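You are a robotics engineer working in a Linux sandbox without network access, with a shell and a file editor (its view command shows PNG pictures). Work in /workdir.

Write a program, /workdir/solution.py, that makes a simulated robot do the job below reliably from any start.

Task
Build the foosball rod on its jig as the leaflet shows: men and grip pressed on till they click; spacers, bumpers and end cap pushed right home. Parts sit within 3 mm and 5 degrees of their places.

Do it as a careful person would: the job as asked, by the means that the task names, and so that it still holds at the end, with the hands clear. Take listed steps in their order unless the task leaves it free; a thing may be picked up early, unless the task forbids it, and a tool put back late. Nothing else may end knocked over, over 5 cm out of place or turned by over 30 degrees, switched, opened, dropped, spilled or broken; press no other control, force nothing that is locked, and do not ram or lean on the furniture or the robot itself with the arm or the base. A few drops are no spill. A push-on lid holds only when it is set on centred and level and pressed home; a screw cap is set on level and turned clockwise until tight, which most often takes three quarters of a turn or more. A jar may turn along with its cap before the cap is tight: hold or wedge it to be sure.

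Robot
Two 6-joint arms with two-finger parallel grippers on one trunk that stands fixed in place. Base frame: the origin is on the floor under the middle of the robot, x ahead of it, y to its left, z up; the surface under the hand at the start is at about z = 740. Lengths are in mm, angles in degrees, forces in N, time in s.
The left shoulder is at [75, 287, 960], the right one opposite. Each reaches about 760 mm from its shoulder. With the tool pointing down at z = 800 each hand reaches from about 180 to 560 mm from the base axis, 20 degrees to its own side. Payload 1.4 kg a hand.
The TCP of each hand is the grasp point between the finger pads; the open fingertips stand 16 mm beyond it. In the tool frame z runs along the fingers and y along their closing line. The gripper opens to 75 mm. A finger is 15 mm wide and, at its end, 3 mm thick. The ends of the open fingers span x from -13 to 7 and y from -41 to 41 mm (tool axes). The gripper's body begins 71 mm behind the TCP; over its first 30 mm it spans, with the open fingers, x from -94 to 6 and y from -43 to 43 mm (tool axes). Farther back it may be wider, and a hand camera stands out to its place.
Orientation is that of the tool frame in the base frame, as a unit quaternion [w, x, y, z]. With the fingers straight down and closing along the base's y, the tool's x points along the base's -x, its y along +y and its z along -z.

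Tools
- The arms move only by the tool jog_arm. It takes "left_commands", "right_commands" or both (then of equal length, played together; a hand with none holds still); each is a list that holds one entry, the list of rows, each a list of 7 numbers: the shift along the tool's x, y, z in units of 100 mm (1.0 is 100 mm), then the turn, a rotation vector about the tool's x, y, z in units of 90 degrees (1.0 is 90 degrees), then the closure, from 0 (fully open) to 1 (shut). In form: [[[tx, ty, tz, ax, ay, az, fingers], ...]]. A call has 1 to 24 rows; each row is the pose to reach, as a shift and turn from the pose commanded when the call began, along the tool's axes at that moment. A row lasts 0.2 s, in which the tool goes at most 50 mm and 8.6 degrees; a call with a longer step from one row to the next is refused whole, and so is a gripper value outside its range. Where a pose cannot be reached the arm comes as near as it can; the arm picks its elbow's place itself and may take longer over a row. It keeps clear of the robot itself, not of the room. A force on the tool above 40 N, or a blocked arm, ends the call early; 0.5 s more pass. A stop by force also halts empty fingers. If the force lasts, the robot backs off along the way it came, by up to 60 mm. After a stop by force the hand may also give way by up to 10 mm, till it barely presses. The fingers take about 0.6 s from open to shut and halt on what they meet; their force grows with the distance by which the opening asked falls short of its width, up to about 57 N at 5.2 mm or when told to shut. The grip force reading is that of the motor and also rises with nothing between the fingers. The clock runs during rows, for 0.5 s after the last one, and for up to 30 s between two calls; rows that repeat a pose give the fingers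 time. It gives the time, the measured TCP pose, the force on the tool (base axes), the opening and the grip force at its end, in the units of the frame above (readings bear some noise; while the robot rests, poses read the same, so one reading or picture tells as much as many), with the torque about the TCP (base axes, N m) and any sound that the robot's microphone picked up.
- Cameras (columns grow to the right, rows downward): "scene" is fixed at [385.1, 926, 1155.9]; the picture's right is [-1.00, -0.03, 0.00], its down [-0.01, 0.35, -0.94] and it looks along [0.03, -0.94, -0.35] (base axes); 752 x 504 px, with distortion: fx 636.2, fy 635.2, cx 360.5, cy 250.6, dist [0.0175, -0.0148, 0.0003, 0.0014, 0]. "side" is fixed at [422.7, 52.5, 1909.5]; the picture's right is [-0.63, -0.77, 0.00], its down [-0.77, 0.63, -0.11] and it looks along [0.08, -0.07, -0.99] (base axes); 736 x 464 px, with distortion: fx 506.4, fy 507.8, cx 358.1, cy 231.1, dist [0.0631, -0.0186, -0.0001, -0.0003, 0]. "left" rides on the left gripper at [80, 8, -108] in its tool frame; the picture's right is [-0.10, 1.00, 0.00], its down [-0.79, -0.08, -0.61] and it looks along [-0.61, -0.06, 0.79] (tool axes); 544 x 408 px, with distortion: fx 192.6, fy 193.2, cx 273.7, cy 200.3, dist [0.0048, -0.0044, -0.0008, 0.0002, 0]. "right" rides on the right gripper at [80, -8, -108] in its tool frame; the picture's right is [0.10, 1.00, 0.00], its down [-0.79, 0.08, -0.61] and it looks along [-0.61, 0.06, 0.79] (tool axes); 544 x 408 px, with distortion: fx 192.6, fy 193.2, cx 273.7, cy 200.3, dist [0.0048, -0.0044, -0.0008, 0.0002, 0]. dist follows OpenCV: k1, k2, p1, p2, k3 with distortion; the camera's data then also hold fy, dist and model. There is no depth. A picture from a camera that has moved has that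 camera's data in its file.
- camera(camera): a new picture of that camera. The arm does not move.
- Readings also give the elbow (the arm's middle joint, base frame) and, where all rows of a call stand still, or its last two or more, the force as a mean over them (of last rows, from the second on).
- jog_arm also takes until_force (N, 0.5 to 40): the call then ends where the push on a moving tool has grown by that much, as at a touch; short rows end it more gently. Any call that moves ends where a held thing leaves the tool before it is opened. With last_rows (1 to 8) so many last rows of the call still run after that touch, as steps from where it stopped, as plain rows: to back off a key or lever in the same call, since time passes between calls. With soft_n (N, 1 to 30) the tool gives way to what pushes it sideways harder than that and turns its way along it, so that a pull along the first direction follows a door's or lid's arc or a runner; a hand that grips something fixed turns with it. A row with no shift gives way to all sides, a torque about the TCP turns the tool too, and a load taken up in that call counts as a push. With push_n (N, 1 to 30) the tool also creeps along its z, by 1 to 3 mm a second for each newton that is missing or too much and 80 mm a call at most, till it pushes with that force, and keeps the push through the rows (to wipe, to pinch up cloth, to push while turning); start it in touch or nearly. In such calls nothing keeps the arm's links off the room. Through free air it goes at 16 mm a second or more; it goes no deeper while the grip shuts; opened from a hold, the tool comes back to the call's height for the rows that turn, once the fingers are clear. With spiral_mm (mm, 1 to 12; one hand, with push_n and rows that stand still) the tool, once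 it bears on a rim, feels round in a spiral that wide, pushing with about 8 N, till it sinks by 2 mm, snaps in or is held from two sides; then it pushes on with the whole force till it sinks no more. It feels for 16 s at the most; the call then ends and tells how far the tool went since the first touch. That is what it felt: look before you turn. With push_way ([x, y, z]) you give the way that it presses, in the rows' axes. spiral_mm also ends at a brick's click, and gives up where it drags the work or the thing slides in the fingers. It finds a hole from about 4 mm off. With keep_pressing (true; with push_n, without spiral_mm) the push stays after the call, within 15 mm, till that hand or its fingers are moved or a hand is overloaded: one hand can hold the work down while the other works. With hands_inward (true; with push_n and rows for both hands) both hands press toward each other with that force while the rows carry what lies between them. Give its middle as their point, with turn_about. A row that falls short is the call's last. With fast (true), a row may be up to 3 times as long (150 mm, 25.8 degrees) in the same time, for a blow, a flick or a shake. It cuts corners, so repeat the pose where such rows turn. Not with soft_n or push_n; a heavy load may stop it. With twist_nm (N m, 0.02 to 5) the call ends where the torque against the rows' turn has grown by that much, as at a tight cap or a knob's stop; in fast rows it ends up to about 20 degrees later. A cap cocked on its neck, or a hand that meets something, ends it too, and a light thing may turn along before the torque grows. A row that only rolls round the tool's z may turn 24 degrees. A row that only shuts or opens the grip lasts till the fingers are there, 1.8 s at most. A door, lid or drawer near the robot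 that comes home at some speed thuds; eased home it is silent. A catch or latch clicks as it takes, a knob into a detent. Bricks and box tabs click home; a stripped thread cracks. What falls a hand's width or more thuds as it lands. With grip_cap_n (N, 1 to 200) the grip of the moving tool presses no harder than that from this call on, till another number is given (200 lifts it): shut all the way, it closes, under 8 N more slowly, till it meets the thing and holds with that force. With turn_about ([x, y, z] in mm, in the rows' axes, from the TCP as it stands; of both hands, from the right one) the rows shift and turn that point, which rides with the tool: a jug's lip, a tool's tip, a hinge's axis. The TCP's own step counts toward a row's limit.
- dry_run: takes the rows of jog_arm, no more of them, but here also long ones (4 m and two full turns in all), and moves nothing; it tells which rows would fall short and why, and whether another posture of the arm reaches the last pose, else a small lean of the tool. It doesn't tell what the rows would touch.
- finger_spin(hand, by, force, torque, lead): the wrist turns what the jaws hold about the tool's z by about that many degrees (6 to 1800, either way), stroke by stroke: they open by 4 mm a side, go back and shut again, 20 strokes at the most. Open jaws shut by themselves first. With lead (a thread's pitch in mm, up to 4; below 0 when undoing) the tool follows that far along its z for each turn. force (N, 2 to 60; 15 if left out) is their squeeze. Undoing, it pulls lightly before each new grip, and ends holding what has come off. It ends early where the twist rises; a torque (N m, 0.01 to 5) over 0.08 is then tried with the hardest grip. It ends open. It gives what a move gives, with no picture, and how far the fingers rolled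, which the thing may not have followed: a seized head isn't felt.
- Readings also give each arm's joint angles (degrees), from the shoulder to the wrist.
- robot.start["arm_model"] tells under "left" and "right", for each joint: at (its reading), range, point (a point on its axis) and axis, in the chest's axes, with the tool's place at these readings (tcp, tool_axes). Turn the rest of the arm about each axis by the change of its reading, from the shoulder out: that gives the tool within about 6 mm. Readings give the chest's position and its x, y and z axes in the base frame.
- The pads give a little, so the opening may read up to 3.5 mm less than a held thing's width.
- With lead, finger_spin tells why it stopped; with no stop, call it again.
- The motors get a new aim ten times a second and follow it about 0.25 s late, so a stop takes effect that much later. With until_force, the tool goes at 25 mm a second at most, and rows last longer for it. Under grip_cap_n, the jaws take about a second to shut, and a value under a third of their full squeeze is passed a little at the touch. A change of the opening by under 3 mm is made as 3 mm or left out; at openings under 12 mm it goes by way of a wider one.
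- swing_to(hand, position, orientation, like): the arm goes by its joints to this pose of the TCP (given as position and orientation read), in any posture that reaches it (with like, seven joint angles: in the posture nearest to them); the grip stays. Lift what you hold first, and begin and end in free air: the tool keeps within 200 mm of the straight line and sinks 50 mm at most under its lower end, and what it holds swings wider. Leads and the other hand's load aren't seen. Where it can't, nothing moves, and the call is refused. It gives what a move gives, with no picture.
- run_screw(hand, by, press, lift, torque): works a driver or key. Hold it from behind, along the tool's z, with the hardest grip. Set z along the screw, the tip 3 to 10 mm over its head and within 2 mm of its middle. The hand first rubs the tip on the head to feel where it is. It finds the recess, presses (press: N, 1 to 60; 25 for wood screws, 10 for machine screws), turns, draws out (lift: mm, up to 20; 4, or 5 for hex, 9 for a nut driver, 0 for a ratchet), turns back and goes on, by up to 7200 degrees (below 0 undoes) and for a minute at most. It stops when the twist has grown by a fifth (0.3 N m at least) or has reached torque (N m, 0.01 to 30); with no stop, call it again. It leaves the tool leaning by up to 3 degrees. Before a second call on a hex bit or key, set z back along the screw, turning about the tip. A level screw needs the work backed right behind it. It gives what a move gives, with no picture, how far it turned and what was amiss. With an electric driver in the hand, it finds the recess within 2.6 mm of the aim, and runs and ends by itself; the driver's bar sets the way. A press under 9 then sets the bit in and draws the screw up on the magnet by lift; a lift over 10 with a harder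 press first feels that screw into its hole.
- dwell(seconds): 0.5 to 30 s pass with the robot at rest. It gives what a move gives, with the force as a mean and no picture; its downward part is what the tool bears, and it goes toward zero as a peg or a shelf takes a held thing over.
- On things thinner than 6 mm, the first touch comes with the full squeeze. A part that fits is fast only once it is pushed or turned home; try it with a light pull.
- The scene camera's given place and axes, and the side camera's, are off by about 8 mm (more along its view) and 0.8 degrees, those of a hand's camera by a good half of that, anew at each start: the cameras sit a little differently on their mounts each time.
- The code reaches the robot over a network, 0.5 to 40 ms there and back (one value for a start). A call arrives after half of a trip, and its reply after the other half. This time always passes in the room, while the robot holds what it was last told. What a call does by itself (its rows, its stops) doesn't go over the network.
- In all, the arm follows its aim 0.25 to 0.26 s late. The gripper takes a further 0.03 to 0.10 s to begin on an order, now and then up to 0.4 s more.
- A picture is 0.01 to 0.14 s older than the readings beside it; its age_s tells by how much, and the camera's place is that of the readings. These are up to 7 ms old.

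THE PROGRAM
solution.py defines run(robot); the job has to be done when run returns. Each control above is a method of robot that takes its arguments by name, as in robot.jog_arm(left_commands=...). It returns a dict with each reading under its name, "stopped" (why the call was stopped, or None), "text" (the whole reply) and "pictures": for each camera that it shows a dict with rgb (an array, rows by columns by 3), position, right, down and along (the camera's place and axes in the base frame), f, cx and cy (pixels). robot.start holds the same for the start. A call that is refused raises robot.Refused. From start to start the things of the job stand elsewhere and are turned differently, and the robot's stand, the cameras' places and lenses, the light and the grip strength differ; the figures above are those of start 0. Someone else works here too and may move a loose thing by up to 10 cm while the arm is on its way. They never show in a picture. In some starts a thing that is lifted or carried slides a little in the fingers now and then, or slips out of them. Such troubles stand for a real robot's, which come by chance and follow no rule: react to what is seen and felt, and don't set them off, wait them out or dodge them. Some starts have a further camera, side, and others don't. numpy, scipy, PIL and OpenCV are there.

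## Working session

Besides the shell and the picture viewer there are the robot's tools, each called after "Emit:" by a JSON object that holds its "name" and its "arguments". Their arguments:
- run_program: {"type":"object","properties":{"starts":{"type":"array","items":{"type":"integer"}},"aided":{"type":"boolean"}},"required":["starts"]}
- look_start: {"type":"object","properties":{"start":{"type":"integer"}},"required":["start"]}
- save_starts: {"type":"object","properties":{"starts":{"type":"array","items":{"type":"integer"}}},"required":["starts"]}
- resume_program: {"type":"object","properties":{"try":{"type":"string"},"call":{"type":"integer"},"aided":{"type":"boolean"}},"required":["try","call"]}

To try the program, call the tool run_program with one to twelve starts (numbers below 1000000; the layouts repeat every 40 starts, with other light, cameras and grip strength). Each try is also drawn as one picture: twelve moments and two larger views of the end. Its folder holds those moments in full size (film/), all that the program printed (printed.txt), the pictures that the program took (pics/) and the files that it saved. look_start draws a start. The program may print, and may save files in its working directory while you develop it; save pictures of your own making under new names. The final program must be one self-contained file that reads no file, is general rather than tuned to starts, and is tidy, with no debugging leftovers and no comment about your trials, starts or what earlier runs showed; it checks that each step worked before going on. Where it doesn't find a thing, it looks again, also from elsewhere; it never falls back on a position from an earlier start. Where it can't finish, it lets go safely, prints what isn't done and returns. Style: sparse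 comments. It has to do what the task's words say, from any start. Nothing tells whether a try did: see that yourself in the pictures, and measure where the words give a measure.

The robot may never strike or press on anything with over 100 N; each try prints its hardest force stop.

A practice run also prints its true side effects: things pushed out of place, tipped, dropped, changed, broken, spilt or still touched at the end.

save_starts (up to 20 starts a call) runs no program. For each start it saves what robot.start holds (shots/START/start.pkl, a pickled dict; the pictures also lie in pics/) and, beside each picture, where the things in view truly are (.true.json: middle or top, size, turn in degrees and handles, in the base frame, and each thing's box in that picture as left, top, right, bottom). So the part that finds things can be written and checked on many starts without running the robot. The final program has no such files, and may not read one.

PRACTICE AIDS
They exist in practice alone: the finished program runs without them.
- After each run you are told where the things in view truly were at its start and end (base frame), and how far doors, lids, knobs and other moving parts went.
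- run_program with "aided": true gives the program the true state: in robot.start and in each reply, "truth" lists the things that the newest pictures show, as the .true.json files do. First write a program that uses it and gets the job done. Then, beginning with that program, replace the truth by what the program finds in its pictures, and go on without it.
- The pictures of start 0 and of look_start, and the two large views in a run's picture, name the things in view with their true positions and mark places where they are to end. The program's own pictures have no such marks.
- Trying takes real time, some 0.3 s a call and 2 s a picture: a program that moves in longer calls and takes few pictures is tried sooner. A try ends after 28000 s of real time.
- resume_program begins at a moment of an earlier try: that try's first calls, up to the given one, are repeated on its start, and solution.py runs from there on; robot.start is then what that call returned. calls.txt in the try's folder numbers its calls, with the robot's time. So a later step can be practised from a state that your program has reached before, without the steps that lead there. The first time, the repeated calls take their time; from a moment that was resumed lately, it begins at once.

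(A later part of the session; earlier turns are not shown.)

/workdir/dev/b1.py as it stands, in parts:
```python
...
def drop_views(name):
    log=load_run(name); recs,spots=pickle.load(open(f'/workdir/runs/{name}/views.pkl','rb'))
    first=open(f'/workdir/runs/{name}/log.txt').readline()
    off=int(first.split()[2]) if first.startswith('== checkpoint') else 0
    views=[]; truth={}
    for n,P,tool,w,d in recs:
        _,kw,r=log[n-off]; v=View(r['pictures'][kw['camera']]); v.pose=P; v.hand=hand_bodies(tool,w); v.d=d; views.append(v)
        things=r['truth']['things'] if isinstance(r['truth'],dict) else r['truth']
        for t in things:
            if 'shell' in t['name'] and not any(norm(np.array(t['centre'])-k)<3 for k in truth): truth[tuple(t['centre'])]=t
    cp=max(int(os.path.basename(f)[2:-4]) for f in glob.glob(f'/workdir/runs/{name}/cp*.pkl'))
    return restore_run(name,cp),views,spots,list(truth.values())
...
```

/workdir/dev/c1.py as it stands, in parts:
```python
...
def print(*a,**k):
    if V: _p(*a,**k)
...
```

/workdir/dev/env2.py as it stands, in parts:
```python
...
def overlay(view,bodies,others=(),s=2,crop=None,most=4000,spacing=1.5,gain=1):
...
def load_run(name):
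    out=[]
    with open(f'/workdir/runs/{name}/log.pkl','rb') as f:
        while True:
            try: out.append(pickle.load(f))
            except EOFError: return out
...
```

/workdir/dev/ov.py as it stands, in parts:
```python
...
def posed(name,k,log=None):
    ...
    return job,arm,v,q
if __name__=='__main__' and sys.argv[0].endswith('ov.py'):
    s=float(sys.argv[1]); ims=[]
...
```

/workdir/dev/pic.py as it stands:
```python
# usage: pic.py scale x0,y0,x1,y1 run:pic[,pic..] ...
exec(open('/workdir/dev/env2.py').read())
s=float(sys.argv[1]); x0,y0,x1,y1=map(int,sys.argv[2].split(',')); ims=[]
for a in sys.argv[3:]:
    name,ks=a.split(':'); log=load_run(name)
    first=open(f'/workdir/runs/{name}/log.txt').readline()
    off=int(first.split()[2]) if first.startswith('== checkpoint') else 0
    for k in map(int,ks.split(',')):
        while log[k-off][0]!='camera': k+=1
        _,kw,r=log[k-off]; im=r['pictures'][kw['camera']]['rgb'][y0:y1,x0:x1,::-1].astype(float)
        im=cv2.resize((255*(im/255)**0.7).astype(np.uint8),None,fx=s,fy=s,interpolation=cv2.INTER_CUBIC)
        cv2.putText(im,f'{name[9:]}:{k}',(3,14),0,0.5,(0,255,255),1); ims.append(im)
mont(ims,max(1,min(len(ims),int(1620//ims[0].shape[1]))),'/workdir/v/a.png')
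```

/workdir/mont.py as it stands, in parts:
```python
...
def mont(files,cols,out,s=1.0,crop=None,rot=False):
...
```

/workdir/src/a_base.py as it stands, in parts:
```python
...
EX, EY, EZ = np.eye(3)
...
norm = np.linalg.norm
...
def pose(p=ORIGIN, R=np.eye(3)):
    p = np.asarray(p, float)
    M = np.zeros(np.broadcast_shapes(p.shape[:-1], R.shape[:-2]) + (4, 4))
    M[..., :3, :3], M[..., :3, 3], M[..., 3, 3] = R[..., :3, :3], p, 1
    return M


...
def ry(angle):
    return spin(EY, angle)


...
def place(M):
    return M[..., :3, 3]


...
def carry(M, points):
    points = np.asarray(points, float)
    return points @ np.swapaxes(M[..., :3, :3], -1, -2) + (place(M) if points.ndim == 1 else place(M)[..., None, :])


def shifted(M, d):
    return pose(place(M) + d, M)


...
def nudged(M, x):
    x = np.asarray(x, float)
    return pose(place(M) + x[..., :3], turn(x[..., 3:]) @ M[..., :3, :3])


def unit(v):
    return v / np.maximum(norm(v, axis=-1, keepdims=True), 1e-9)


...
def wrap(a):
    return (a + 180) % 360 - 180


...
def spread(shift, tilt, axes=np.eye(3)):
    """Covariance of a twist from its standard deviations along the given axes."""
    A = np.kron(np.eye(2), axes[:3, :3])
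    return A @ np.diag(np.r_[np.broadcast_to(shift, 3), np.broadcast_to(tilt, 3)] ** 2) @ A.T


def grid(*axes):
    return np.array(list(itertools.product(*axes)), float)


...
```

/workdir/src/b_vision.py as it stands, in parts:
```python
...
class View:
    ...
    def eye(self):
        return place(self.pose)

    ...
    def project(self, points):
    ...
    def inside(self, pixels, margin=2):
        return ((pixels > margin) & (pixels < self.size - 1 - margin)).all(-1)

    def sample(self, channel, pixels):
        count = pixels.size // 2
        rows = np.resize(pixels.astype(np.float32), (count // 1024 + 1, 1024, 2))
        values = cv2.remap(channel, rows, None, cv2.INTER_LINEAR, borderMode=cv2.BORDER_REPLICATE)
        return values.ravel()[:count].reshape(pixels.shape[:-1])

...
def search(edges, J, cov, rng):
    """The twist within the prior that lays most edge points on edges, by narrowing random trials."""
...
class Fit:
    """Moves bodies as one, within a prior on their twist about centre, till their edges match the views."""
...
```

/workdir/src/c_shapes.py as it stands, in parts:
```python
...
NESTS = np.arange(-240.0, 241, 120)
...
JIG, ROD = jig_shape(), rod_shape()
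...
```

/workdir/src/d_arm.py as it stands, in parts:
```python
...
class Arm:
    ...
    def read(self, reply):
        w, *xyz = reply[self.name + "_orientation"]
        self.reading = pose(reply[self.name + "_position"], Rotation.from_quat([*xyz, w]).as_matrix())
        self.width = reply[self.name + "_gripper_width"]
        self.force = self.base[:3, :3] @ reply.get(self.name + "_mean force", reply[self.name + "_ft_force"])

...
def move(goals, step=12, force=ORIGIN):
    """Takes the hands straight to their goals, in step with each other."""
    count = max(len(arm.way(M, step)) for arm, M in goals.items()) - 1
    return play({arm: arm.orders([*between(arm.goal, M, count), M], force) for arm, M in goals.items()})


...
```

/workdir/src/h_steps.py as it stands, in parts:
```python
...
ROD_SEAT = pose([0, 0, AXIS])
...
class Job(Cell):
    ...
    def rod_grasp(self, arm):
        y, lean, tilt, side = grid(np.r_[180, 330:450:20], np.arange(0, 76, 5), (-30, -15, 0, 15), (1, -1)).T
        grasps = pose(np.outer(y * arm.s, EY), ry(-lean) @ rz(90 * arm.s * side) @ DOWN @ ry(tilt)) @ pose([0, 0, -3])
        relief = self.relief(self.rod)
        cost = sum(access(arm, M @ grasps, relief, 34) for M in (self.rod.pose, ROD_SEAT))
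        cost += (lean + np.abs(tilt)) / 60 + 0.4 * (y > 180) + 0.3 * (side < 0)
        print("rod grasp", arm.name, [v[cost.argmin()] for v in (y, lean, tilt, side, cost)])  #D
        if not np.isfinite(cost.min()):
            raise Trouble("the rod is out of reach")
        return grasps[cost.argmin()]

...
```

View /workdir/v/a.png

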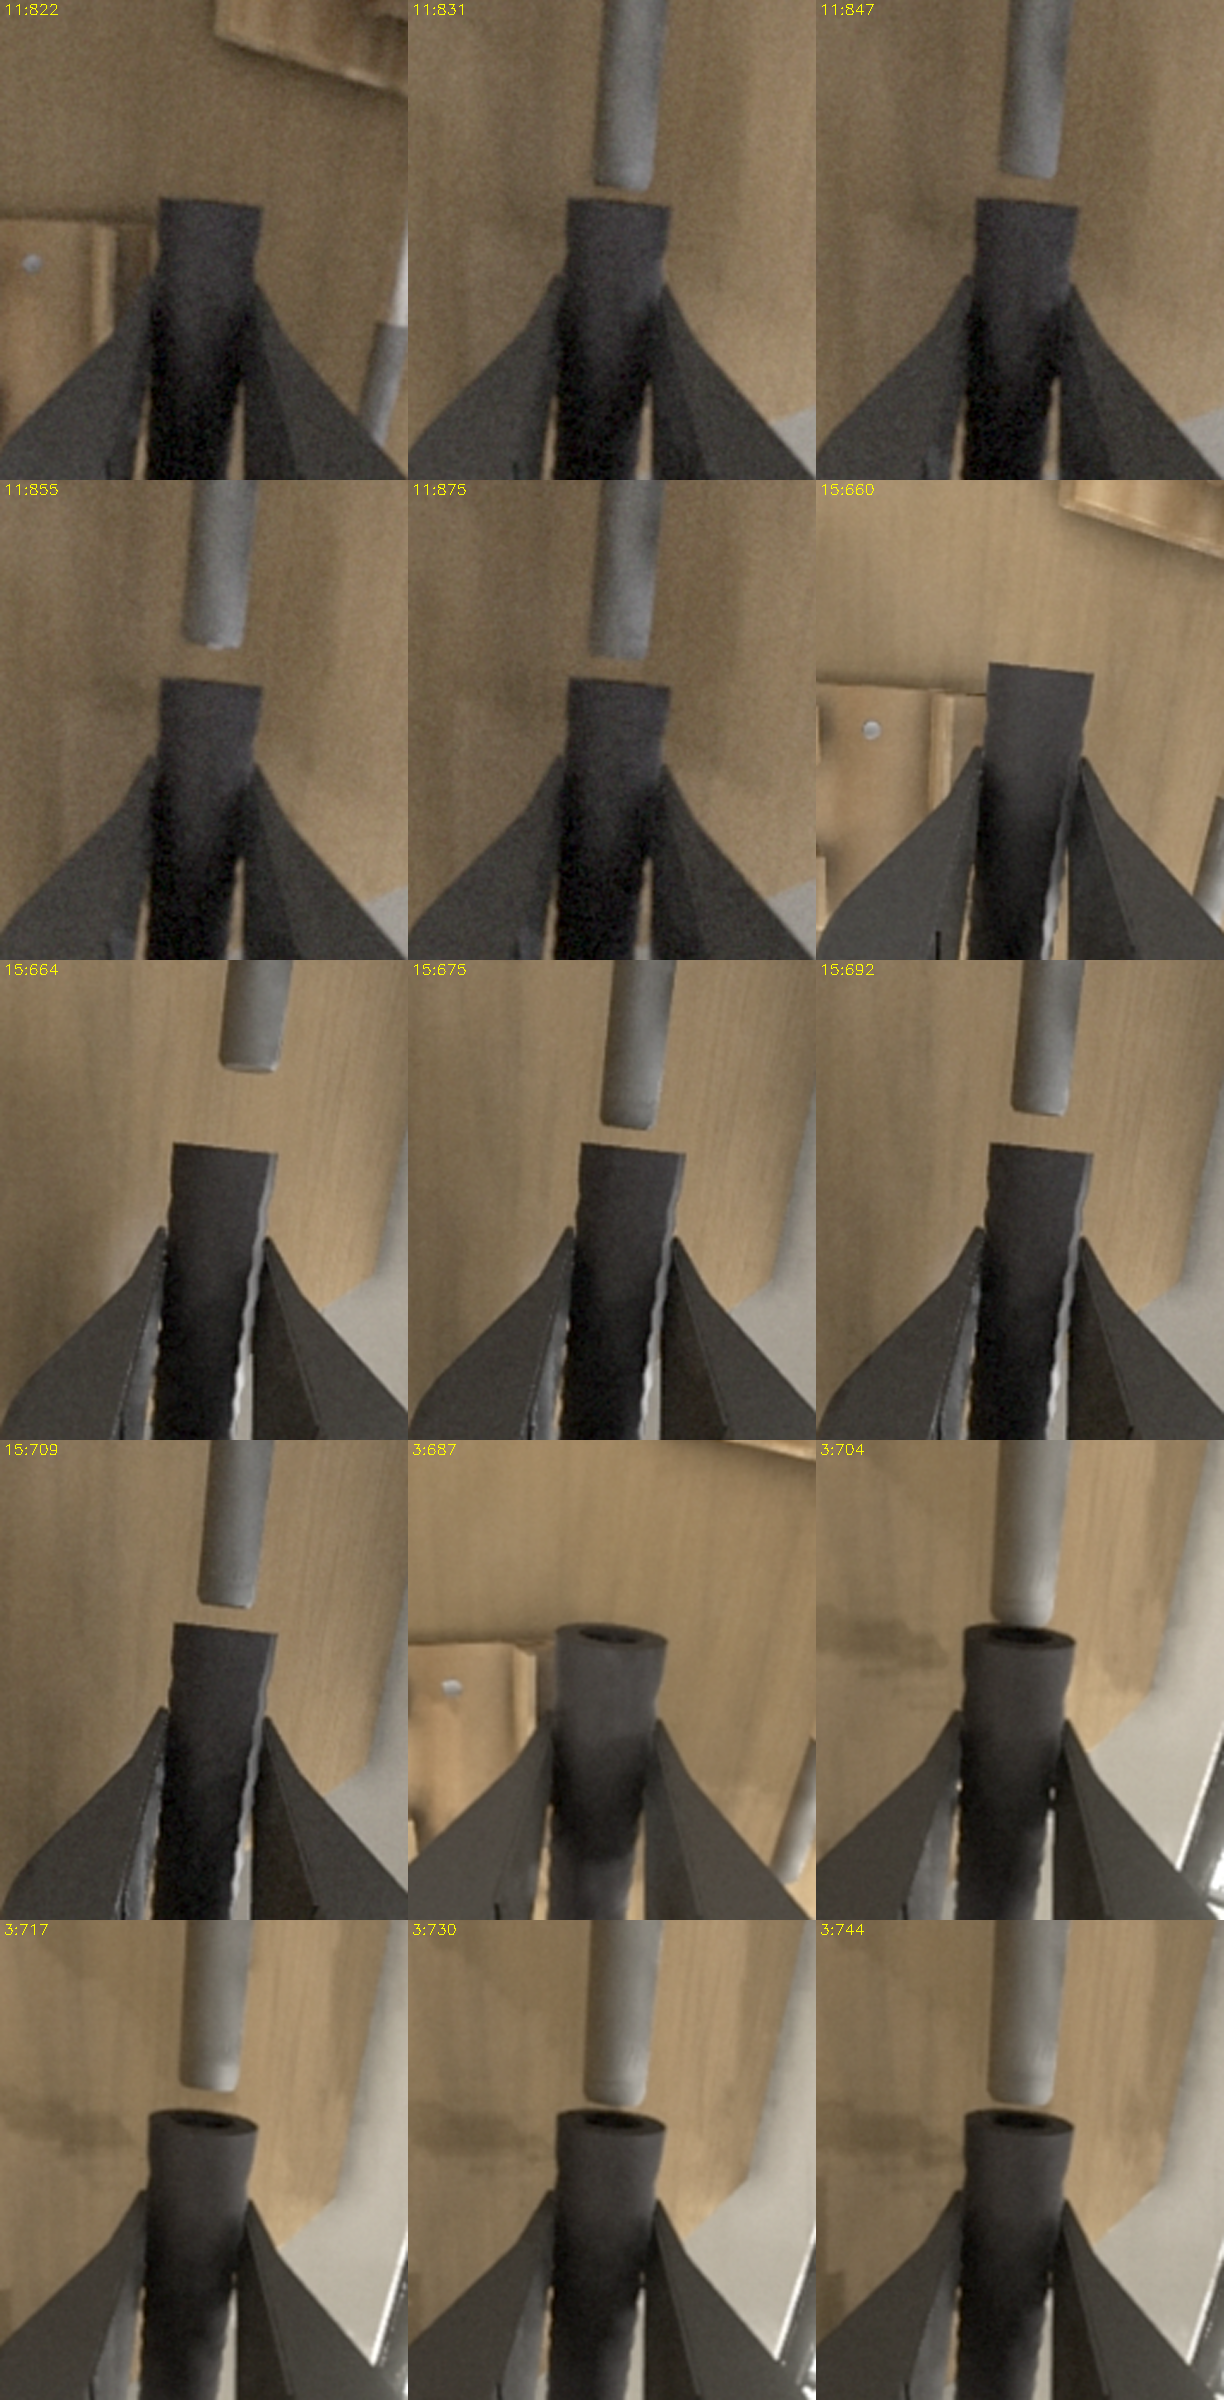

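```bash
cd /workdir; sed -e 's/\[pic \([0-9]*\)\] */@\1 /g' -e 's/  */ /g' runs/023_start16/log.txt | awk '/^grip at/,/== end/' | grep -v "travel\|settle\|TRUE\|end \[\|STOP" | cut -c1-130 | head -62
```

```text
grip at [-121. -395. 31.] [ 0. 1. -0.] right grasp 202 cost 2.6
 @736 look right 0.53 900 [-0.1 -0.3 -0.4 0.1 0. -0. ] sd [0.2 0.28 0.42]
 refind 0.70 111 [ 0.3 -0.3 0.1 -1.3 0.2 -0.3]
 @738 look right 0.53 892 [0.4 1. 0.5 0.1 0. 0.1] sd [0.13 0.17 0.31]
 refind 0.65 132 [ 0.1 0.6 0. -1.7 0. -0.2]
 gripped 32.2 23.2 [-2.1 0.1 -1.5 0.2 0.9 0.5]
 @744 in hand 0.71 106 [ 0.3 0.1 0.6 0.1 -0.9 -0.3]
 look right 0.49 900 [-0. -0.9 0.3 0. -0. -0.1] sd [0.15 0.18 0.28]
 @746 in hand 0.55 93 [ 0.4 0.1 0.7 0.1 2.2 -0.3]
 look right 0.48 900 [-2.1 0.1 0.6 0.1 0.2 -0.1] sd [0.17 0.19 0.2 ]
 @748 in hand 0.53 91 [ 0.2 -0.1 1.4 0.1 2.2 -0.2]
 SLID 0.65 102 [-6.8 -2. 19.9 -0.3 0.9 -0.3]
 look right 0.47 94 [ 0.6 -1.7 0.3 -0.1 -0. -0. ] sd [0.88 0.2 0.78]
 @753 in hand 0.64 98 [ 0.9 -0.1 2.4 -0.1 -4.9 0.3]
 look right 0.49 173 [ 1.1 1.5 -0.3 -0. -0.1 -0. ] sd [0.27 0.28 0.29]
 before [ 2. -1.5 -0.9] [ 0.06 1. -0.06]
 @756 in hand 0.63 114 [ 0.9 -0.2 2.1 -0. -3.7 0.4]
 look right 0.45 220 [ 0.7 -1.4 -0.4 -0.1 0. 0.1] sd [0.26 0.26 0.3 ]
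 before [-1.3 2.3 0.5] [-0.01 1. 0.02]
 @759 in hand 0.65 98 [ 1. -0.2 2.4 -0.1 -5. 0.5]
 look right 0.47 203 [ 0.6 -0.3 0.3 0. 0. -0. ] sd [0.25 0.23 0.29]
 before [-0.6 -0.9 -0.2] [0.01 1. 0. ]
 enter 0 6.2 [ 1.9 -1.5 -1.1] 29.0 
 enter 3 26.5 [-1. -0.1 0.41] 29.0 
 drive 0.0 12 47.3 [ 0.3 0. -0.1 0.1 -0.6] [ 0.35 -2.27 -0.34] 29.0 
 drive 1.3 24 25.9 [-1.4 4.2 0.4 0. -0.1] [-0.37 -2.71 0.3 ] 29.0 
 drive 1.7 26 10.1 [-1.8 6.2 0.1 -0.2 -1.1] [-3.73 -3.4 2.36] 29.0 
 drive 2.4 10 8.7 [-2.1 6.3 0.2 -0.2 -1. ] [-3.74 -3.69 2.43] 29.0 
 drive 5.4 8 -14.1 [-4.3 9.9 2.8 0.4 1.7] [-2.69 -2.49 1.97] 28.8 
 drive 1.5 5 -15.2 [-0.9 6.8 0.9 -0.2 -0.4] [-3.11 -2.76 2.31] 28.8 
 drive 4.5 5 -32.4 [-2.2 7.9 2.2 0.1 1.4] [-1.71 -2.67 1.98] 28.8 
 drive 7.5 5 -82.8 [-12.9 5.7 6. 1.7 5.2] [ 0.52 -0.48 -0.74] 29.0 
 drive 10.5 5 -148.7 [-22. 7.6 8.6 2.5 8.6] [ 0.11 -0.53 -1.24] 28.8 
 drive 13.5 5 -226.8 [-29.6 17.3 9.5 1.1 12.1] [ 0. -1.39 0.08] 28.5 
 drive 16.5 5 -320.3 [-40.4 28.7 9.4 -0.6 16.1] [-1.65 -3.32 1.88] 27.6 
 drive 19.5 5 -431.7 [-57.1 40.2 11.2 -1.5 20.5] [-1.5 -0.28 -0.14] 27.6 
 drive 22.5 5 -564.2 [-80.3 65.1 14.7 -4.2 24.4] [-1.23 -0.76 0. ] 27.1 
 drive 25.5 5 -714.6 [-116. 96.6 19.2 -5.5 26.9] [-1.59 -2.24 -0.23] 26.5 
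 drive 28.5 5 -818.1 [-182.9 91.7 19.4 -7.6 31.2] [ 0.14 0.81 -0.91] 26.5 
 drive 30 5 -846.1 [-229.7 114.4 21.5 -10.5 32.4] [ 0.23 0.21 -0.85] 26.5 
 @782 look right 0.43 622 [3.9 4.3 1.1 0.3 0.1 0.2] sd [0.18 0.19 0.36]
 refind 0.00 0 [0. 0. 0. 0. 0. 0.]
Trouble with the right grip: the grip isn't where it was expected.
== checkpoint 782 t=1070.5 cpu=80
 @789 look left 0.58 900 [0.1 0.5 0. 0.1 0. 0. ] sd [0.4 0.4 0.31]
 @791 look left 0.60 900 [-0.1 0.3 -0.1 -0.1 0.1 -0. ] sd [0.44 0.34 0.42]
 @793 look left 0.61 900 [ 0.5 0.3 -0.3 -0.1 -0. 0. ] sd [0.45 0.35 0.59]
 @795 look right 0.53 900 [-0.3 0.2 0.1 0. -0. 0. ] sd [0.41 0.42 0.31]
 @797 look right 0.53 900 [ 0.1 -0.2 0.4 0. -0. 0.1] sd [0.45 0.36 0.46]
 @799 look right 0.50 900 [ 0.2 -0.2 0.6 0. -0. 0. ] sd [0.48 0.39 0.63]
 @801 look right 0.50 900 [ 0.4 1.1 -0.4 -0. 0.1 0.1] sd [0.22 0.16 0.27]
 @803 look right 0.47 900 [ 0.6 -0.4 -0. 0. 0.1 0. ] sd [0.33 0.29 0.37]
 threaded grip -1 578.5 -0.31 fit 0.01 0.0
 tube [-112. 268. 26.] grip [-107. 254. 16.] [-0.1 0.99 -0. ] area 3087 fit 0.58 242
 @805 look left 0.53 659 [ 0. -0.4 -0.6 -0.2 0.1 -0.1] sd [0.3 0.19 0.33]
 @807 look left 0.57 900 [ 0. 1.3 -0.1 0. 0.2 0.2] sd [0.16 0.19 0.17]
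 @809 look left 0.60 900 [ 0.3 1.3 -0.5 -0.2 -0. 0.1] sd [0.17 0.16 0.25]
 tube [-108. 272. 12.] grip [-107. 255. 16.] [-0.1 0.99 -0.01] area 3617 fit 0.48 395
missing []
Trouble with the right grip: the grip lies where it can't be taken.
== checkpoint 809 t=1117.5 cpu=85
 @815 look left 0.57 900 [ 0.2 -0. 0.3 0.1 -0. -0.1] sd [0.39 0.39 0.31]
```

```bash
cd /workdir; python3 dev/pic.py 1.4 120,20,430,290 023_start16:744,746,748,753,759,782
```

```text
(no output)
```

View /workdir/v/a.png

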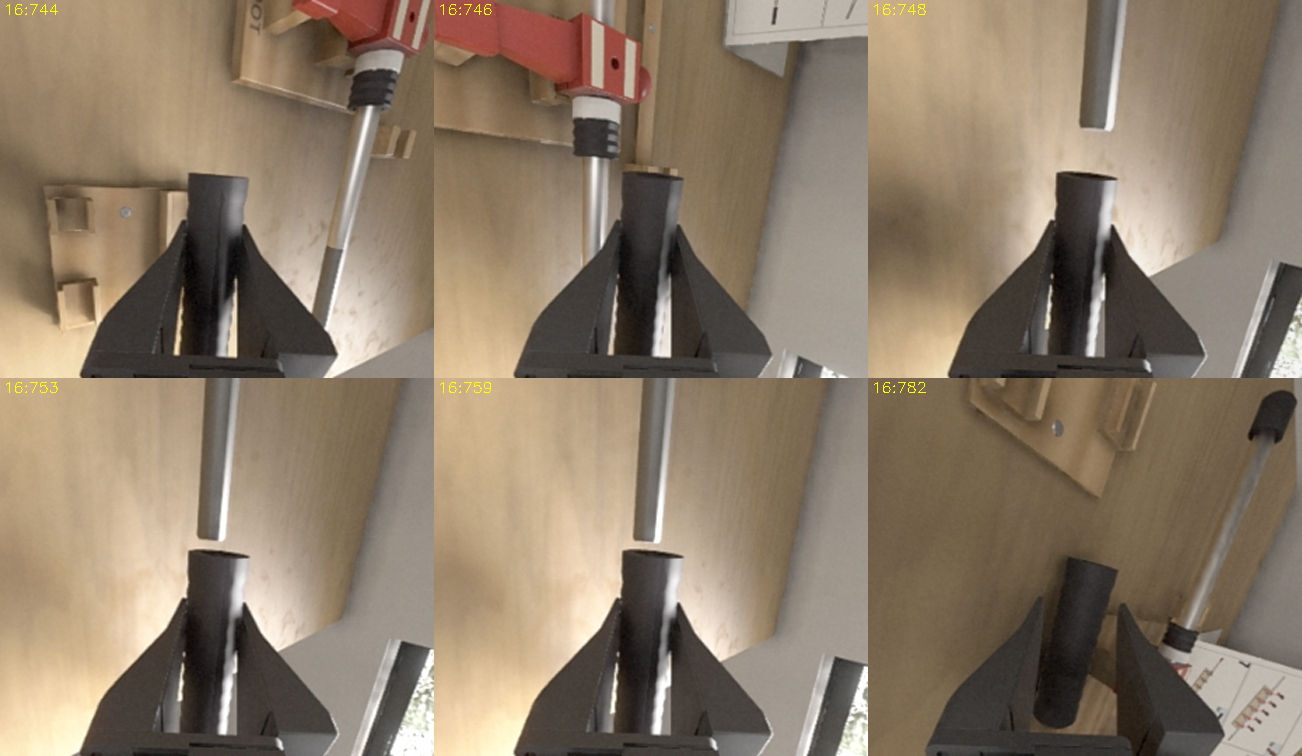

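```bash
cd /workdir; sed -e 's/\[pic \([0-9]*\)\] */@\1 /g' -e 's/  */ /g' runs/023_start6/log.txt | awk '/checkpoint 986/,/== end/' | grep "@\|refind" | grep -v "look" | cut -c1-90 | head -30; python3 dev/pic.py 2.2 170,90,380,270 023_start6:891,893,1020,1036,1048,1050,1052,1066,1113
```

```text
 refind 0.75 74 [-0.2 2.7 0.9 1.2 -1. -0.1]
 refind 0.00 55 [-0.1 -0. 0.1 -0.3 -0.4 -0.1]
 @1023 in hand 0.48 60 [-1. 0.1 -2.7 0.1 -3.8 0.1]
 @1025 in hand 0.57 71 [ 0. 0.1 0.7 -0. 1.5 0.2]
 @1027 in hand 0.71 74 [-0.1 0. -0. -0. 0.9 0.2]
 @1030 in hand 0.69 72 [-0.1 0. -0. -0. 0.5 0.2]
 @1033 in hand 0.69 72 [-0.1 0. 0. -0. 0.8 0.2]
 @1035 in hand 0.69 72 [-0.1 0. 0. -0. 0.8 0.2]
 refind 0.54 70 [-0. -4.3 -0. -0.1 -0. 0.1]
 refind 0.61 73 [-1.9 -0.4 -0.7 -2.1 -1.1 -6.9]
 refind 0.59 70 [ 0.4 -0.2 -0.6 -10.7 -0.4 -11.1]
 refind 0.35 75 [-1.5 -1.9 -1.4 0.1 -0.2 0.1]
 refind 0.61 82 [ -4.6 0.9 -1.1 11. -7.3 -15.2]
 refind 0.68 84 [ 0.9 2.5 -0.4 0.5 -3.1 -1.7]
 refind 0.40 76 [-1.5 -7.2 -1.5 0.1 -0.2 0.4]Traceback (most recent call last):
  File "/workdir/dev/pic.py", line 9, in <module>
    while log[k-off][0]!='camera': k+=1
          ~~~^^^^^^^
IndexError: list index out of range
```

View /workdir/v/a.png

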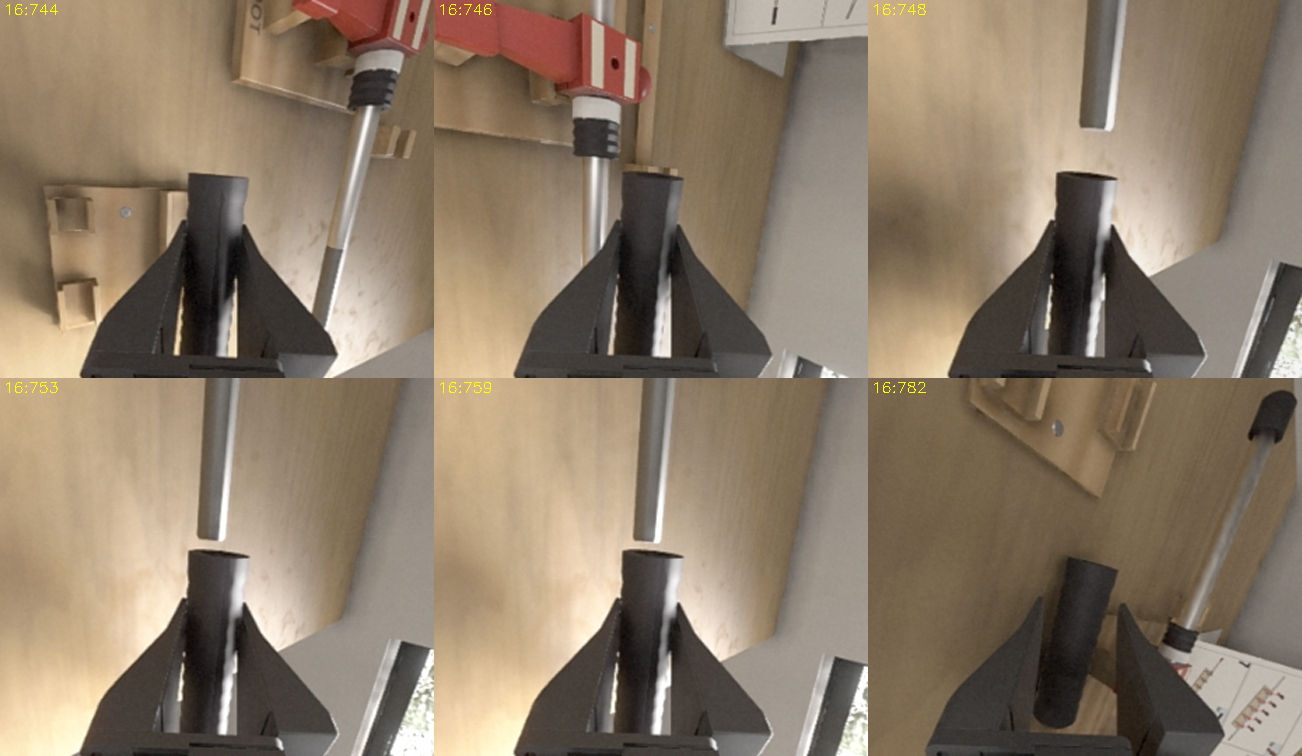

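```bash
cd /workdir; python3 dev/pic.py 1.9 170,90,380,270 023_start6:891,893,1020,1035,1048,1050,1052,1066
```

```text
(no output)
```

View /workdir/v/a.png

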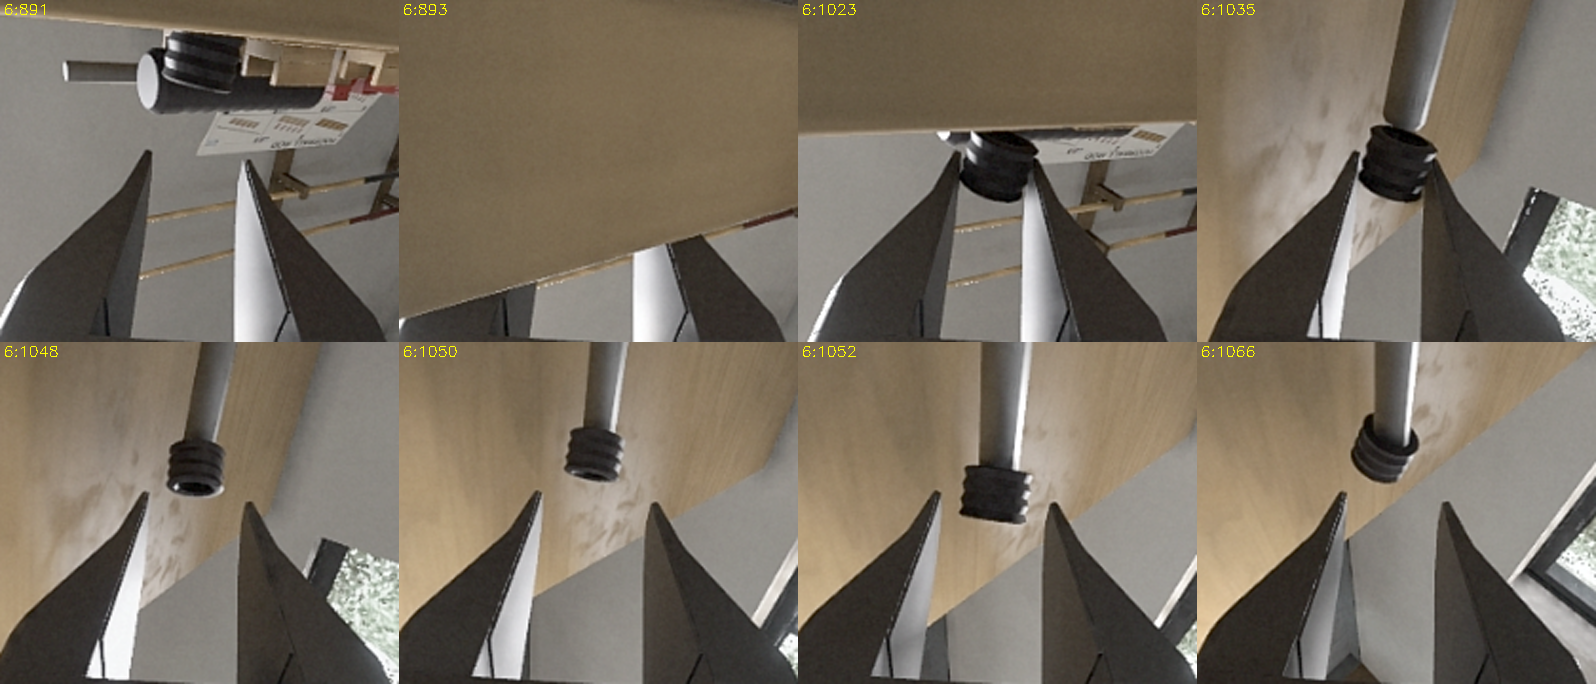

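```bash
cd /workdir; cat > dev/e4.py <<'EOF'
exec(open('/workdir/dev/ov.py').read().split("if __name__")[0])
import re
def find_pins(views, M, full=False):
    slides, rolls = np.arange(-40, 40.1, 0.5), np.arange(-90, 90, 3)
    slide, roll = grid(slides, rolls).T
    poses, pins = M @ pose(np.outer(slide, EY)) @ ry(roll), grid([0], NESTS, (-10, 10))
    points, total, weight = carry(poses, pins), 0, 0.5
    for view in views:
        sight, uv = view.eye - points, view.project(points)
        facing = (unit(sight) * poses[:, None, :3, 2]).sum(-1) * pins[:, 2] > -2
        w = facing * view.inside(uv, 10) * view.sample(view.free, uv) * np.minimum(170 / norm(sight, axis=-1), 1) ** 3
        beside = np.minimum(*(view.sample(view.bright, view.project(points + d * M[:3, 1])) for d in (-6, 6)))
        total, weight = total + (w * np.tanh((beside - view.sample(view.bright, uv)) / 0.4)).sum(1), weight + w.sum(1)
    score = ndimage.gaussian_filter((total / weight).reshape(len(slides), -1), 1.5, mode=("nearest", "wrap")).ravel()
    k=score.argmax(); other=score[(np.abs(slide-slide[k])>4)|(np.abs(wrap(2*(roll-roll[k])))>60)].max()
    return slide[k],roll[k],score[k].round(2),other.round(2),weight[k].round(1)
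for st in map(int,sys.argv[1:]):
    name=f'023_start{st}'; log=load_run(name); pics=[]
    for l in open(f'/workdir/runs/{name}/log.txt'):
        pics+=re.findall(r'\[pic (\d+)\]',l)
        if l.startswith('rod grasp'): print(st,re.sub(r'np.float64|\s+',' ',l)[:70])
        m=re.search(r'rod (left )?([\d.]+) \d+ .*at \[(.*)\]',l)
        if m:
            g=np.array(m[3].split(),float); M=nudged(ROD_SEAT,g*[1,0,1,1,0,1]); views=[]
            for k in pics[-2:]:
                job,arm,v,q=posed(name,int(k),log); views.append(v)
            fit=Fit(views,[(ROD,M)],place(M),spread((1,.01,1),(.15,.01,.15)),[(JIG,np.eye(4))])
            print('  ',pics[-2:],m[1] or '',g[[0,1,2,4]],'pins',*find_pins(views,fit.move@M))
EOF
python3 dev/e4.py 1 11 14 6 2
```

```text
1 rod grasp left [ (180.0),  (20.0),  (0.0),  (1.0),  (1.116971145309911
1 rod grasp right [ (430.0),  (30.0),  (0.0),  (1.0),  (1.35731153568126
   ['243', '244']  [ 85.1   1.1 -17.4   0. ] pins -0.5 -15.0 0.55 0.04 2.1
   ['246', '247']  [ 84.6   1.1 -17.9  -0. ] pins -0.5 -3.0 0.53 0.05 2.3
   ['255', '256']  [ 2.5  0.5 29.7 -0.1] pins 0.0 -12.0 0.57 0.08 2.5
   ['261', '262']  [-0.7  2.5  8.7 -0.1] pins 2.0 -15.0 0.28 0.09 2.4
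   ['266', '267']  [-0.6  1.8  8.9 -0.1] pins 0.5 -18.0 0.21 0.1 2.4
   ['271', '272']  [ 0.8  0.7 10.9 -0.4] pins -1.0 -15.0 0.24 0.09 2.4
   ['274', '275']  [-0.4  1.   9.3 -0.5] pins -3.5 -21.0 0.13 0.12 2.5
   ['278', '279']  [ 1.2 -0.5  1.4 -1. ] pins -18.0 51.0 0.23 0.09 1.5
   ['284', '285']  [-1.   1.1  9.5 -1.3] pins 6.0 -3.0 0.12 0.09 2.3
   ['289', '290']  [-0.6  1.1  9.2 -1.7] pins -5.0 -18.0 0.1 0.1 2.4
   ['294', '295']  [ 0.2  0.8 10.7 -1.9] pins -5.0 -3.0 0.16 0.07 2.4
   ['299', '300']  [ 0.2  0.8  9.8 -2.1] pins -6.5 -3.0 0.21 0.1 2.4
   ['303', '304']  [ 1.4 -0.3  1.1 -2.9] pins -7.0 -3.0 0.23 0.2 2.4
   ['309', '310']  [-1.6  0.9  9.2 -1.4] pins -8.0 -3.0 0.2 0.11 2.4
   ['314', '315']  [-0.3  1.5 11.3 -1.6] pins -8.5 -3.0 0.19 0.18 2.4
   ['319', '320']  [ 0.7  1.8 11.5 -2. ] pins -8.5 -3.0 0.22 0.17 2.4
   ['324', '325']  [-0.3  0.5  9.6 -2.2] pins -11.0 -3.0 0.23 0.16 2.4
   ['328', '329']  [ 1.5 -0.2  1.  -3.3] pins -12.5 -3.0 0.18 0.18 2.4
   ['334', '337'] left  [0.9 1.7 4.6 3.5] pins -13.5 -15.0 0.56 0.07 5.0
1 rod grasp left [ (180.0),  (15.0),  (0.0),  (1.0),  (0.778069625012545
1 rod grasp right [ (410.0),  (15.0),  (0.0),  (1.0),  (1.15691313443271
   ['357', '358']  [2.8 1.6 4.1 3.4] pins -13.5 -12.0 0.6 0.14 2.2
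   ['360', '361']  [2.8 1.6 3.8 3.4] pins -13.0 -9.0 0.61 0.2 2.4
   ['367', '368']  [-0.4  0.4 32.   0.3] pins -13.0 -15.0 0.42 0.1 2.5
   ['373', '374']  [-1.2 -0.3  8.6 -0.1] pins -14.0 -15.0 0.51 0.24 2.5
   ['378', '379']  [-0.2 -0.   8.5 -0.2] pins -14.0 -18.0 0.4 0.07 2.5
   ['382', '383']  [ 1.8 -1.  -2.3  0.1] pins -17.5 54.0 0.38 0.37 1.5
   ['388', '391'] left  [0.2 1.1 1.8 1.4] pins -16.5 -18.0 0.55 0.11 5.0
11 rod grasp left [ (180.0),  (20.0),  (0.0),  (1.0),  (1.064434290973376
11 rod grasp right [ (180.0),  (20.0),  (0.0),  (1.0),  (1.12692106062838
   ['247', '248']  [ 85.3   0.1 -17.6   0.2] pins 0.0 -15.0 0.59 0.02 3.7
   ['250', '251']  [ 85.4   0.8 -17.6   0.1] pins 0.5 -15.0 0.63 0.03 4.0
   ['259', '260']  [ 1.3  1.8 29.   0.1] pins -1.0 -18.0 0.4 0.08 4.4
   ['263', '264']  [ 1.2  1.1  9.8 -0.1] pins -2.0 -18.0 0.27 0.04 4.4
   ['266', '267']  [0.7 0.7 8.4 0. ] pins -2.5 -21.0 0.21 0.04 4.4
   ['271', '272']  [ 0.4 -0.6  9.1  0.6] pins -3.5 -18.0 0.25 0.05 4.4
   ['275', '276']  [ 1.9  0.2 -0.5  0.8] pins -4.0 -18.0 0.14 0.03 4.4
   ['281', '284'] left  [  0.2  -2.8   4.7 -10.9] pins -3.0 -15.0 0.74 0.03 5.1
11 rod grasp left [ (180.0),  (10.0),  (0.0),  (1.0),  (0.720517947986630
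11 rod grasp right [ (180.0),  (10.0),  (0.0),  (1.0),  (0.77940312402809
   ['304', '305']  [  0.3  -2.9   3.2 -11.6] pins -2.5 -15.0 0.64 0.05 3.7
   ['307', '308']  [  0.7  -2.5   2.9 -12.1] pins -2.0 -15.0 0.65 0.09 4.0
   ['316', '317']  [-0.8 -1.4 31.5 -0.1] pins -1.0 -3.0 0.57 0.19 4.4
   ['322', '323']  [ 0.8 -0.5  9.6 -0.3] pins 0.0 -6.0 0.51 0.09 4.4
   ['325', '326']  [ 0.5  0.5  8.8 -0.6] pins 1.0 -6.0 0.48 0.02 4.4
   ['329', '330']  [ 1.9  1.  -3.5 -0.6] pins 1.0 -6.0 0.52 0.09 4.4
   ['336', '339'] left  [ 0.9  0.9  1.2 -1.7] pins 1.0 -9.0 0.61 0.02 4.9
14 rod grasp left [ (180.0),  (20.0),  (0.0),  (1.0),  (1.012631839505484
14 rod grasp right [ (430.0),  (25.0),  (0.0),  (1.0),  (1.27585676446104
   ['190', '191']  [ 85.7   1.4 -17.5   0.1] pins -0.5 -12.0 0.5 0.03 2.1
   ['193', '194']  [ 85.3   1.1 -17.7   0.1] pins -1.0 -12.0 0.56 0.04 2.3
   ['201', '202']  [ 3.2  2.4 30.2 -2. ] pins 2.0 -9.0 0.59 0.07 2.4
   ['207', '208']  [ 0.5  1.2  9.6 -0.1] pins 0.5 -9.0 0.61 0.11 2.4
   ['211', '212']  [ 0.1  1.6  9.2 -0.2] pins 1.0 -9.0 0.59 0.11 2.4
   ['216', '217']  [ 0.2 -0.1  9.7 -0.2] pins -1.5 -9.0 0.56 0.07 2.4
   ['220', '221']  [ 2.  -0.   2.4 -0.8] pins -1.0 -12.0 0.52 0.3 2.4
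   ['226', '227']  [-0.3  1.  10.5 -0.1] pins -1.0 -9.0 0.49 0.13 2.4
   ['231', '232']  [-0.3  1.1 10.2 -0.4] pins -1.0 -9.0 0.45 0.05 2.4
   ['236', '237']  [ 1.  -0.3  9.8 -1.1] pins -2.5 -12.0 0.43 0.08 2.4
   ['241', '242']  [ 1.   0.8 11.2 -1. ] pins -2.0 -15.0 0.33 0.08 2.4
   ['245', '246']  [ 3.7  0.2  2.1 -2. ] pins -2.0 -15.0 0.26 0.24 2.4
   ['251', '252']  [-0.4  1.6 11.2 -0.8] pins -2.0 -15.0 0.21 0.11 2.4
   ['256', '257']  [-0.3  0.9  9.8 -1.2] pins -2.5 -15.0 0.19 0.16 2.4
   ['261', '262']  [-0.   0.6  9.6 -1.5] pins -3.5 -15.0 0.22 0.11 2.4
   ['265', '266']  [ 2.6  0.2  2.  -2.2] pins -18.0 54.0 0.29 0.26 1.5
   ['271', '274'] left  [ 1.  -0.3  4.9 -0. ] pins -6.5 -18.0 0.71 0.09 5.1
14 rod grasp left [ (180.0),  (15.0),  (0.0),  (1.0),  (0.706017340117787
14 rod grasp right [ (430.0),  (10.0),  (0.0),  (1.0),  (1.04929725751775
   ['294', '295']  [ 1.2 -2.7  4.3 -0.3] pins -7.0 -12.0 0.55 0.23 2.1
   ['297', '298']  [ 1.4 -2.9  4.  -0.3] pins -6.5 -12.0 0.61 0.23 2.3
   ['304', '305']  [ 1.4 -3.3 30.6 -0.3] pins -4.5 -12.0 0.43 0.26 2.5
   ['310', '311']  [ 0.5 -0.3  8.7 -0.2] pins -0.5 -12.0 0.36 0.17 2.4
   ['315', '316']  [-1.2 -0.3  8.9  0.4] pins -0.5 -12.0 0.37 0.24 2.4
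   ['320', '321']  [ 0.  -0.2  9.2  0.4] pins 0.0 -12.0 0.29 0.14 2.4
   ['324', '325']  [ 1.6  0.2 -2.5  0.5] pins 2.0 -12.0 0.32 0.32 2.4
   ['330', '333'] left  [ 0.9 -0.4  0.7 -9.6] pins -0.5 -18.0 0.69 0.09 5.0
14 rod grasp left [ (180.0),  (10.0),  (0.0),  (1.0),  (0.636731034305053
14 rod grasp right [ (430.0),  (10.0),  (0.0),  (1.0),  (0.99214959649595
   ['353', '354']  [ 2.2 -0.7  0.2 -9.9] pins -0.5 -9.0 0.46 0.24 2.1
   ['356', '357']  [  2.9  -0.4  -0.3 -10. ] pins 0.0 -9.0 0.5 0.21 2.2
   ['363', '364']  [-3.  -0.6 29.7  0.6] pins 0.0 0.0 0.59 0.09 2.4
   ['369', '370']  [-0.7  1.6  8.1 -0.3] pins 2.0 -3.0 0.61 0.13 2.4
   ['372', '373']  [ 0.2  0.1 10.3 -0.2] pins 1.0 -3.0 0.61 0.07 2.4
   ['376', '377']  [ 1.7  0.4 -2.8 -0.2] pins 1.0 -3.0 0.57 0.27 2.4
   ['382', '385'] left  [ 0.7 -0.6  0.8 -1.7] pins -0.5 -12.0 0.56 0.11 5.0
6 rod grasp left [ (330.0),  (50.0),  (0.0),  (1.0),  (1.750692391151921
6 rod grasp right [ (330.0),  (50.0),  (0.0),  (1.0),  (1.77236107209323
   ['250', '251']  [ 84.4  -0.  -18.7  -0.3] pins 0.0 -9.0 0.64 0.11 1.5
   ['253', '254']  [ 84.4   0.1 -18.8  -0.4] pins 0.0 -15.0 0.72 0.32 2.5
   ['261', '262']  [ 0.9 -0.8 32.  -1.8] pins -1.0 -15.0 0.68 0.39 2.5
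   ['267', '268']  [-0.  -0.3 10.2 -0.3] pins -0.5 -12.0 0.68 0.34 2.5
   ['271', '272']  [ 0.1  0.9 -0.5 -0.3] pins 0.5 -15.0 0.69 0.32 2.5
   ['277', '280'] left  [-0.1  1.1 -0.4 -2.2] pins 1.0 -9.0 0.68 0.08 4.9
2 rod grasp left [ (390.0),  (40.0),  (0.0),  (1.0),  (1.546414054301382
2 rod grasp right [ (180.0),  (35.0),  (-15.0),  (1.0),  (1.516744124996
   ['248', '249']  [ 85.3  -0.8 -17.6   0.2] pins 0.5 -21.0 0.67 0.11 2.1
   ['251', '252']  [ 86.2  -1.4 -17.4   0.2] pins 0.0 -30.0 0.68 0.19 2.2
   ['259', '260']  [ 1.1 -3.  29.9 -2.4] pins -2.0 -3.0 0.61 0.49 2.4
   ['264', '265']  [-0.2 -0.2  9.7 -0.4] pins 1.0 -3.0 0.61 0.47 2.4
   ['268', '269']  [ 1.5  0.  -0.8 -0.4] pins 1.0 -3.0 0.65 0.27 2.4
   ['275', '278'] left  [-0.3  1.  -0.6 -2.3] pins 1.0 -6.0 0.68 0.17 4.9
```

```bash
cd /workdir; cat > dev/e5.py <<'EOF'
exec(open('/workdir/dev/ov.py').read().split("if __name__")[0])
ims=[]
for name,k,g in (('023_start11',250,[85.4,0.8,-17.6]),('023_start11',263,[1.2,1.1,9.8]),('023_start11',281,[0.2,-2.8,4.7]),('023_start11',336,[.9,.9,1.2]),('023_start6',253,[84.4,0,-18.8]),('023_start6',277,[-.1,1.1,-.4])):
    job,arm,v,q=posed(name,k); M=shifted(ROD_SEAT,g)
    uv=v.project(carry(M,grid([0],NESTS,[10]))); d=norm(carry(M,grid([0],NESTS,[10]))-v.eye,axis=1)+1e4*(~v.inside(uv,20))+1e4*(v.sample(v.free,uv)<1)
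    for j in np.argsort(d)[:2]:
        u,w=uv[j].astype(int); crop=(max(u-22,0),max(w-22,0),max(u-22,0)+44,max(w-22,0)+44)
        for b in ([],[(ROD,M)]): ims.append(overlay(v,b,s=4.5,crop=crop,gain=min(2.5,150/np.percentile(v.light,70)))[:198,:198])
mont(ims,8,'/workdir/v/a.png')
EOF
python3 dev/e5.py
```

```text
(no output)
```

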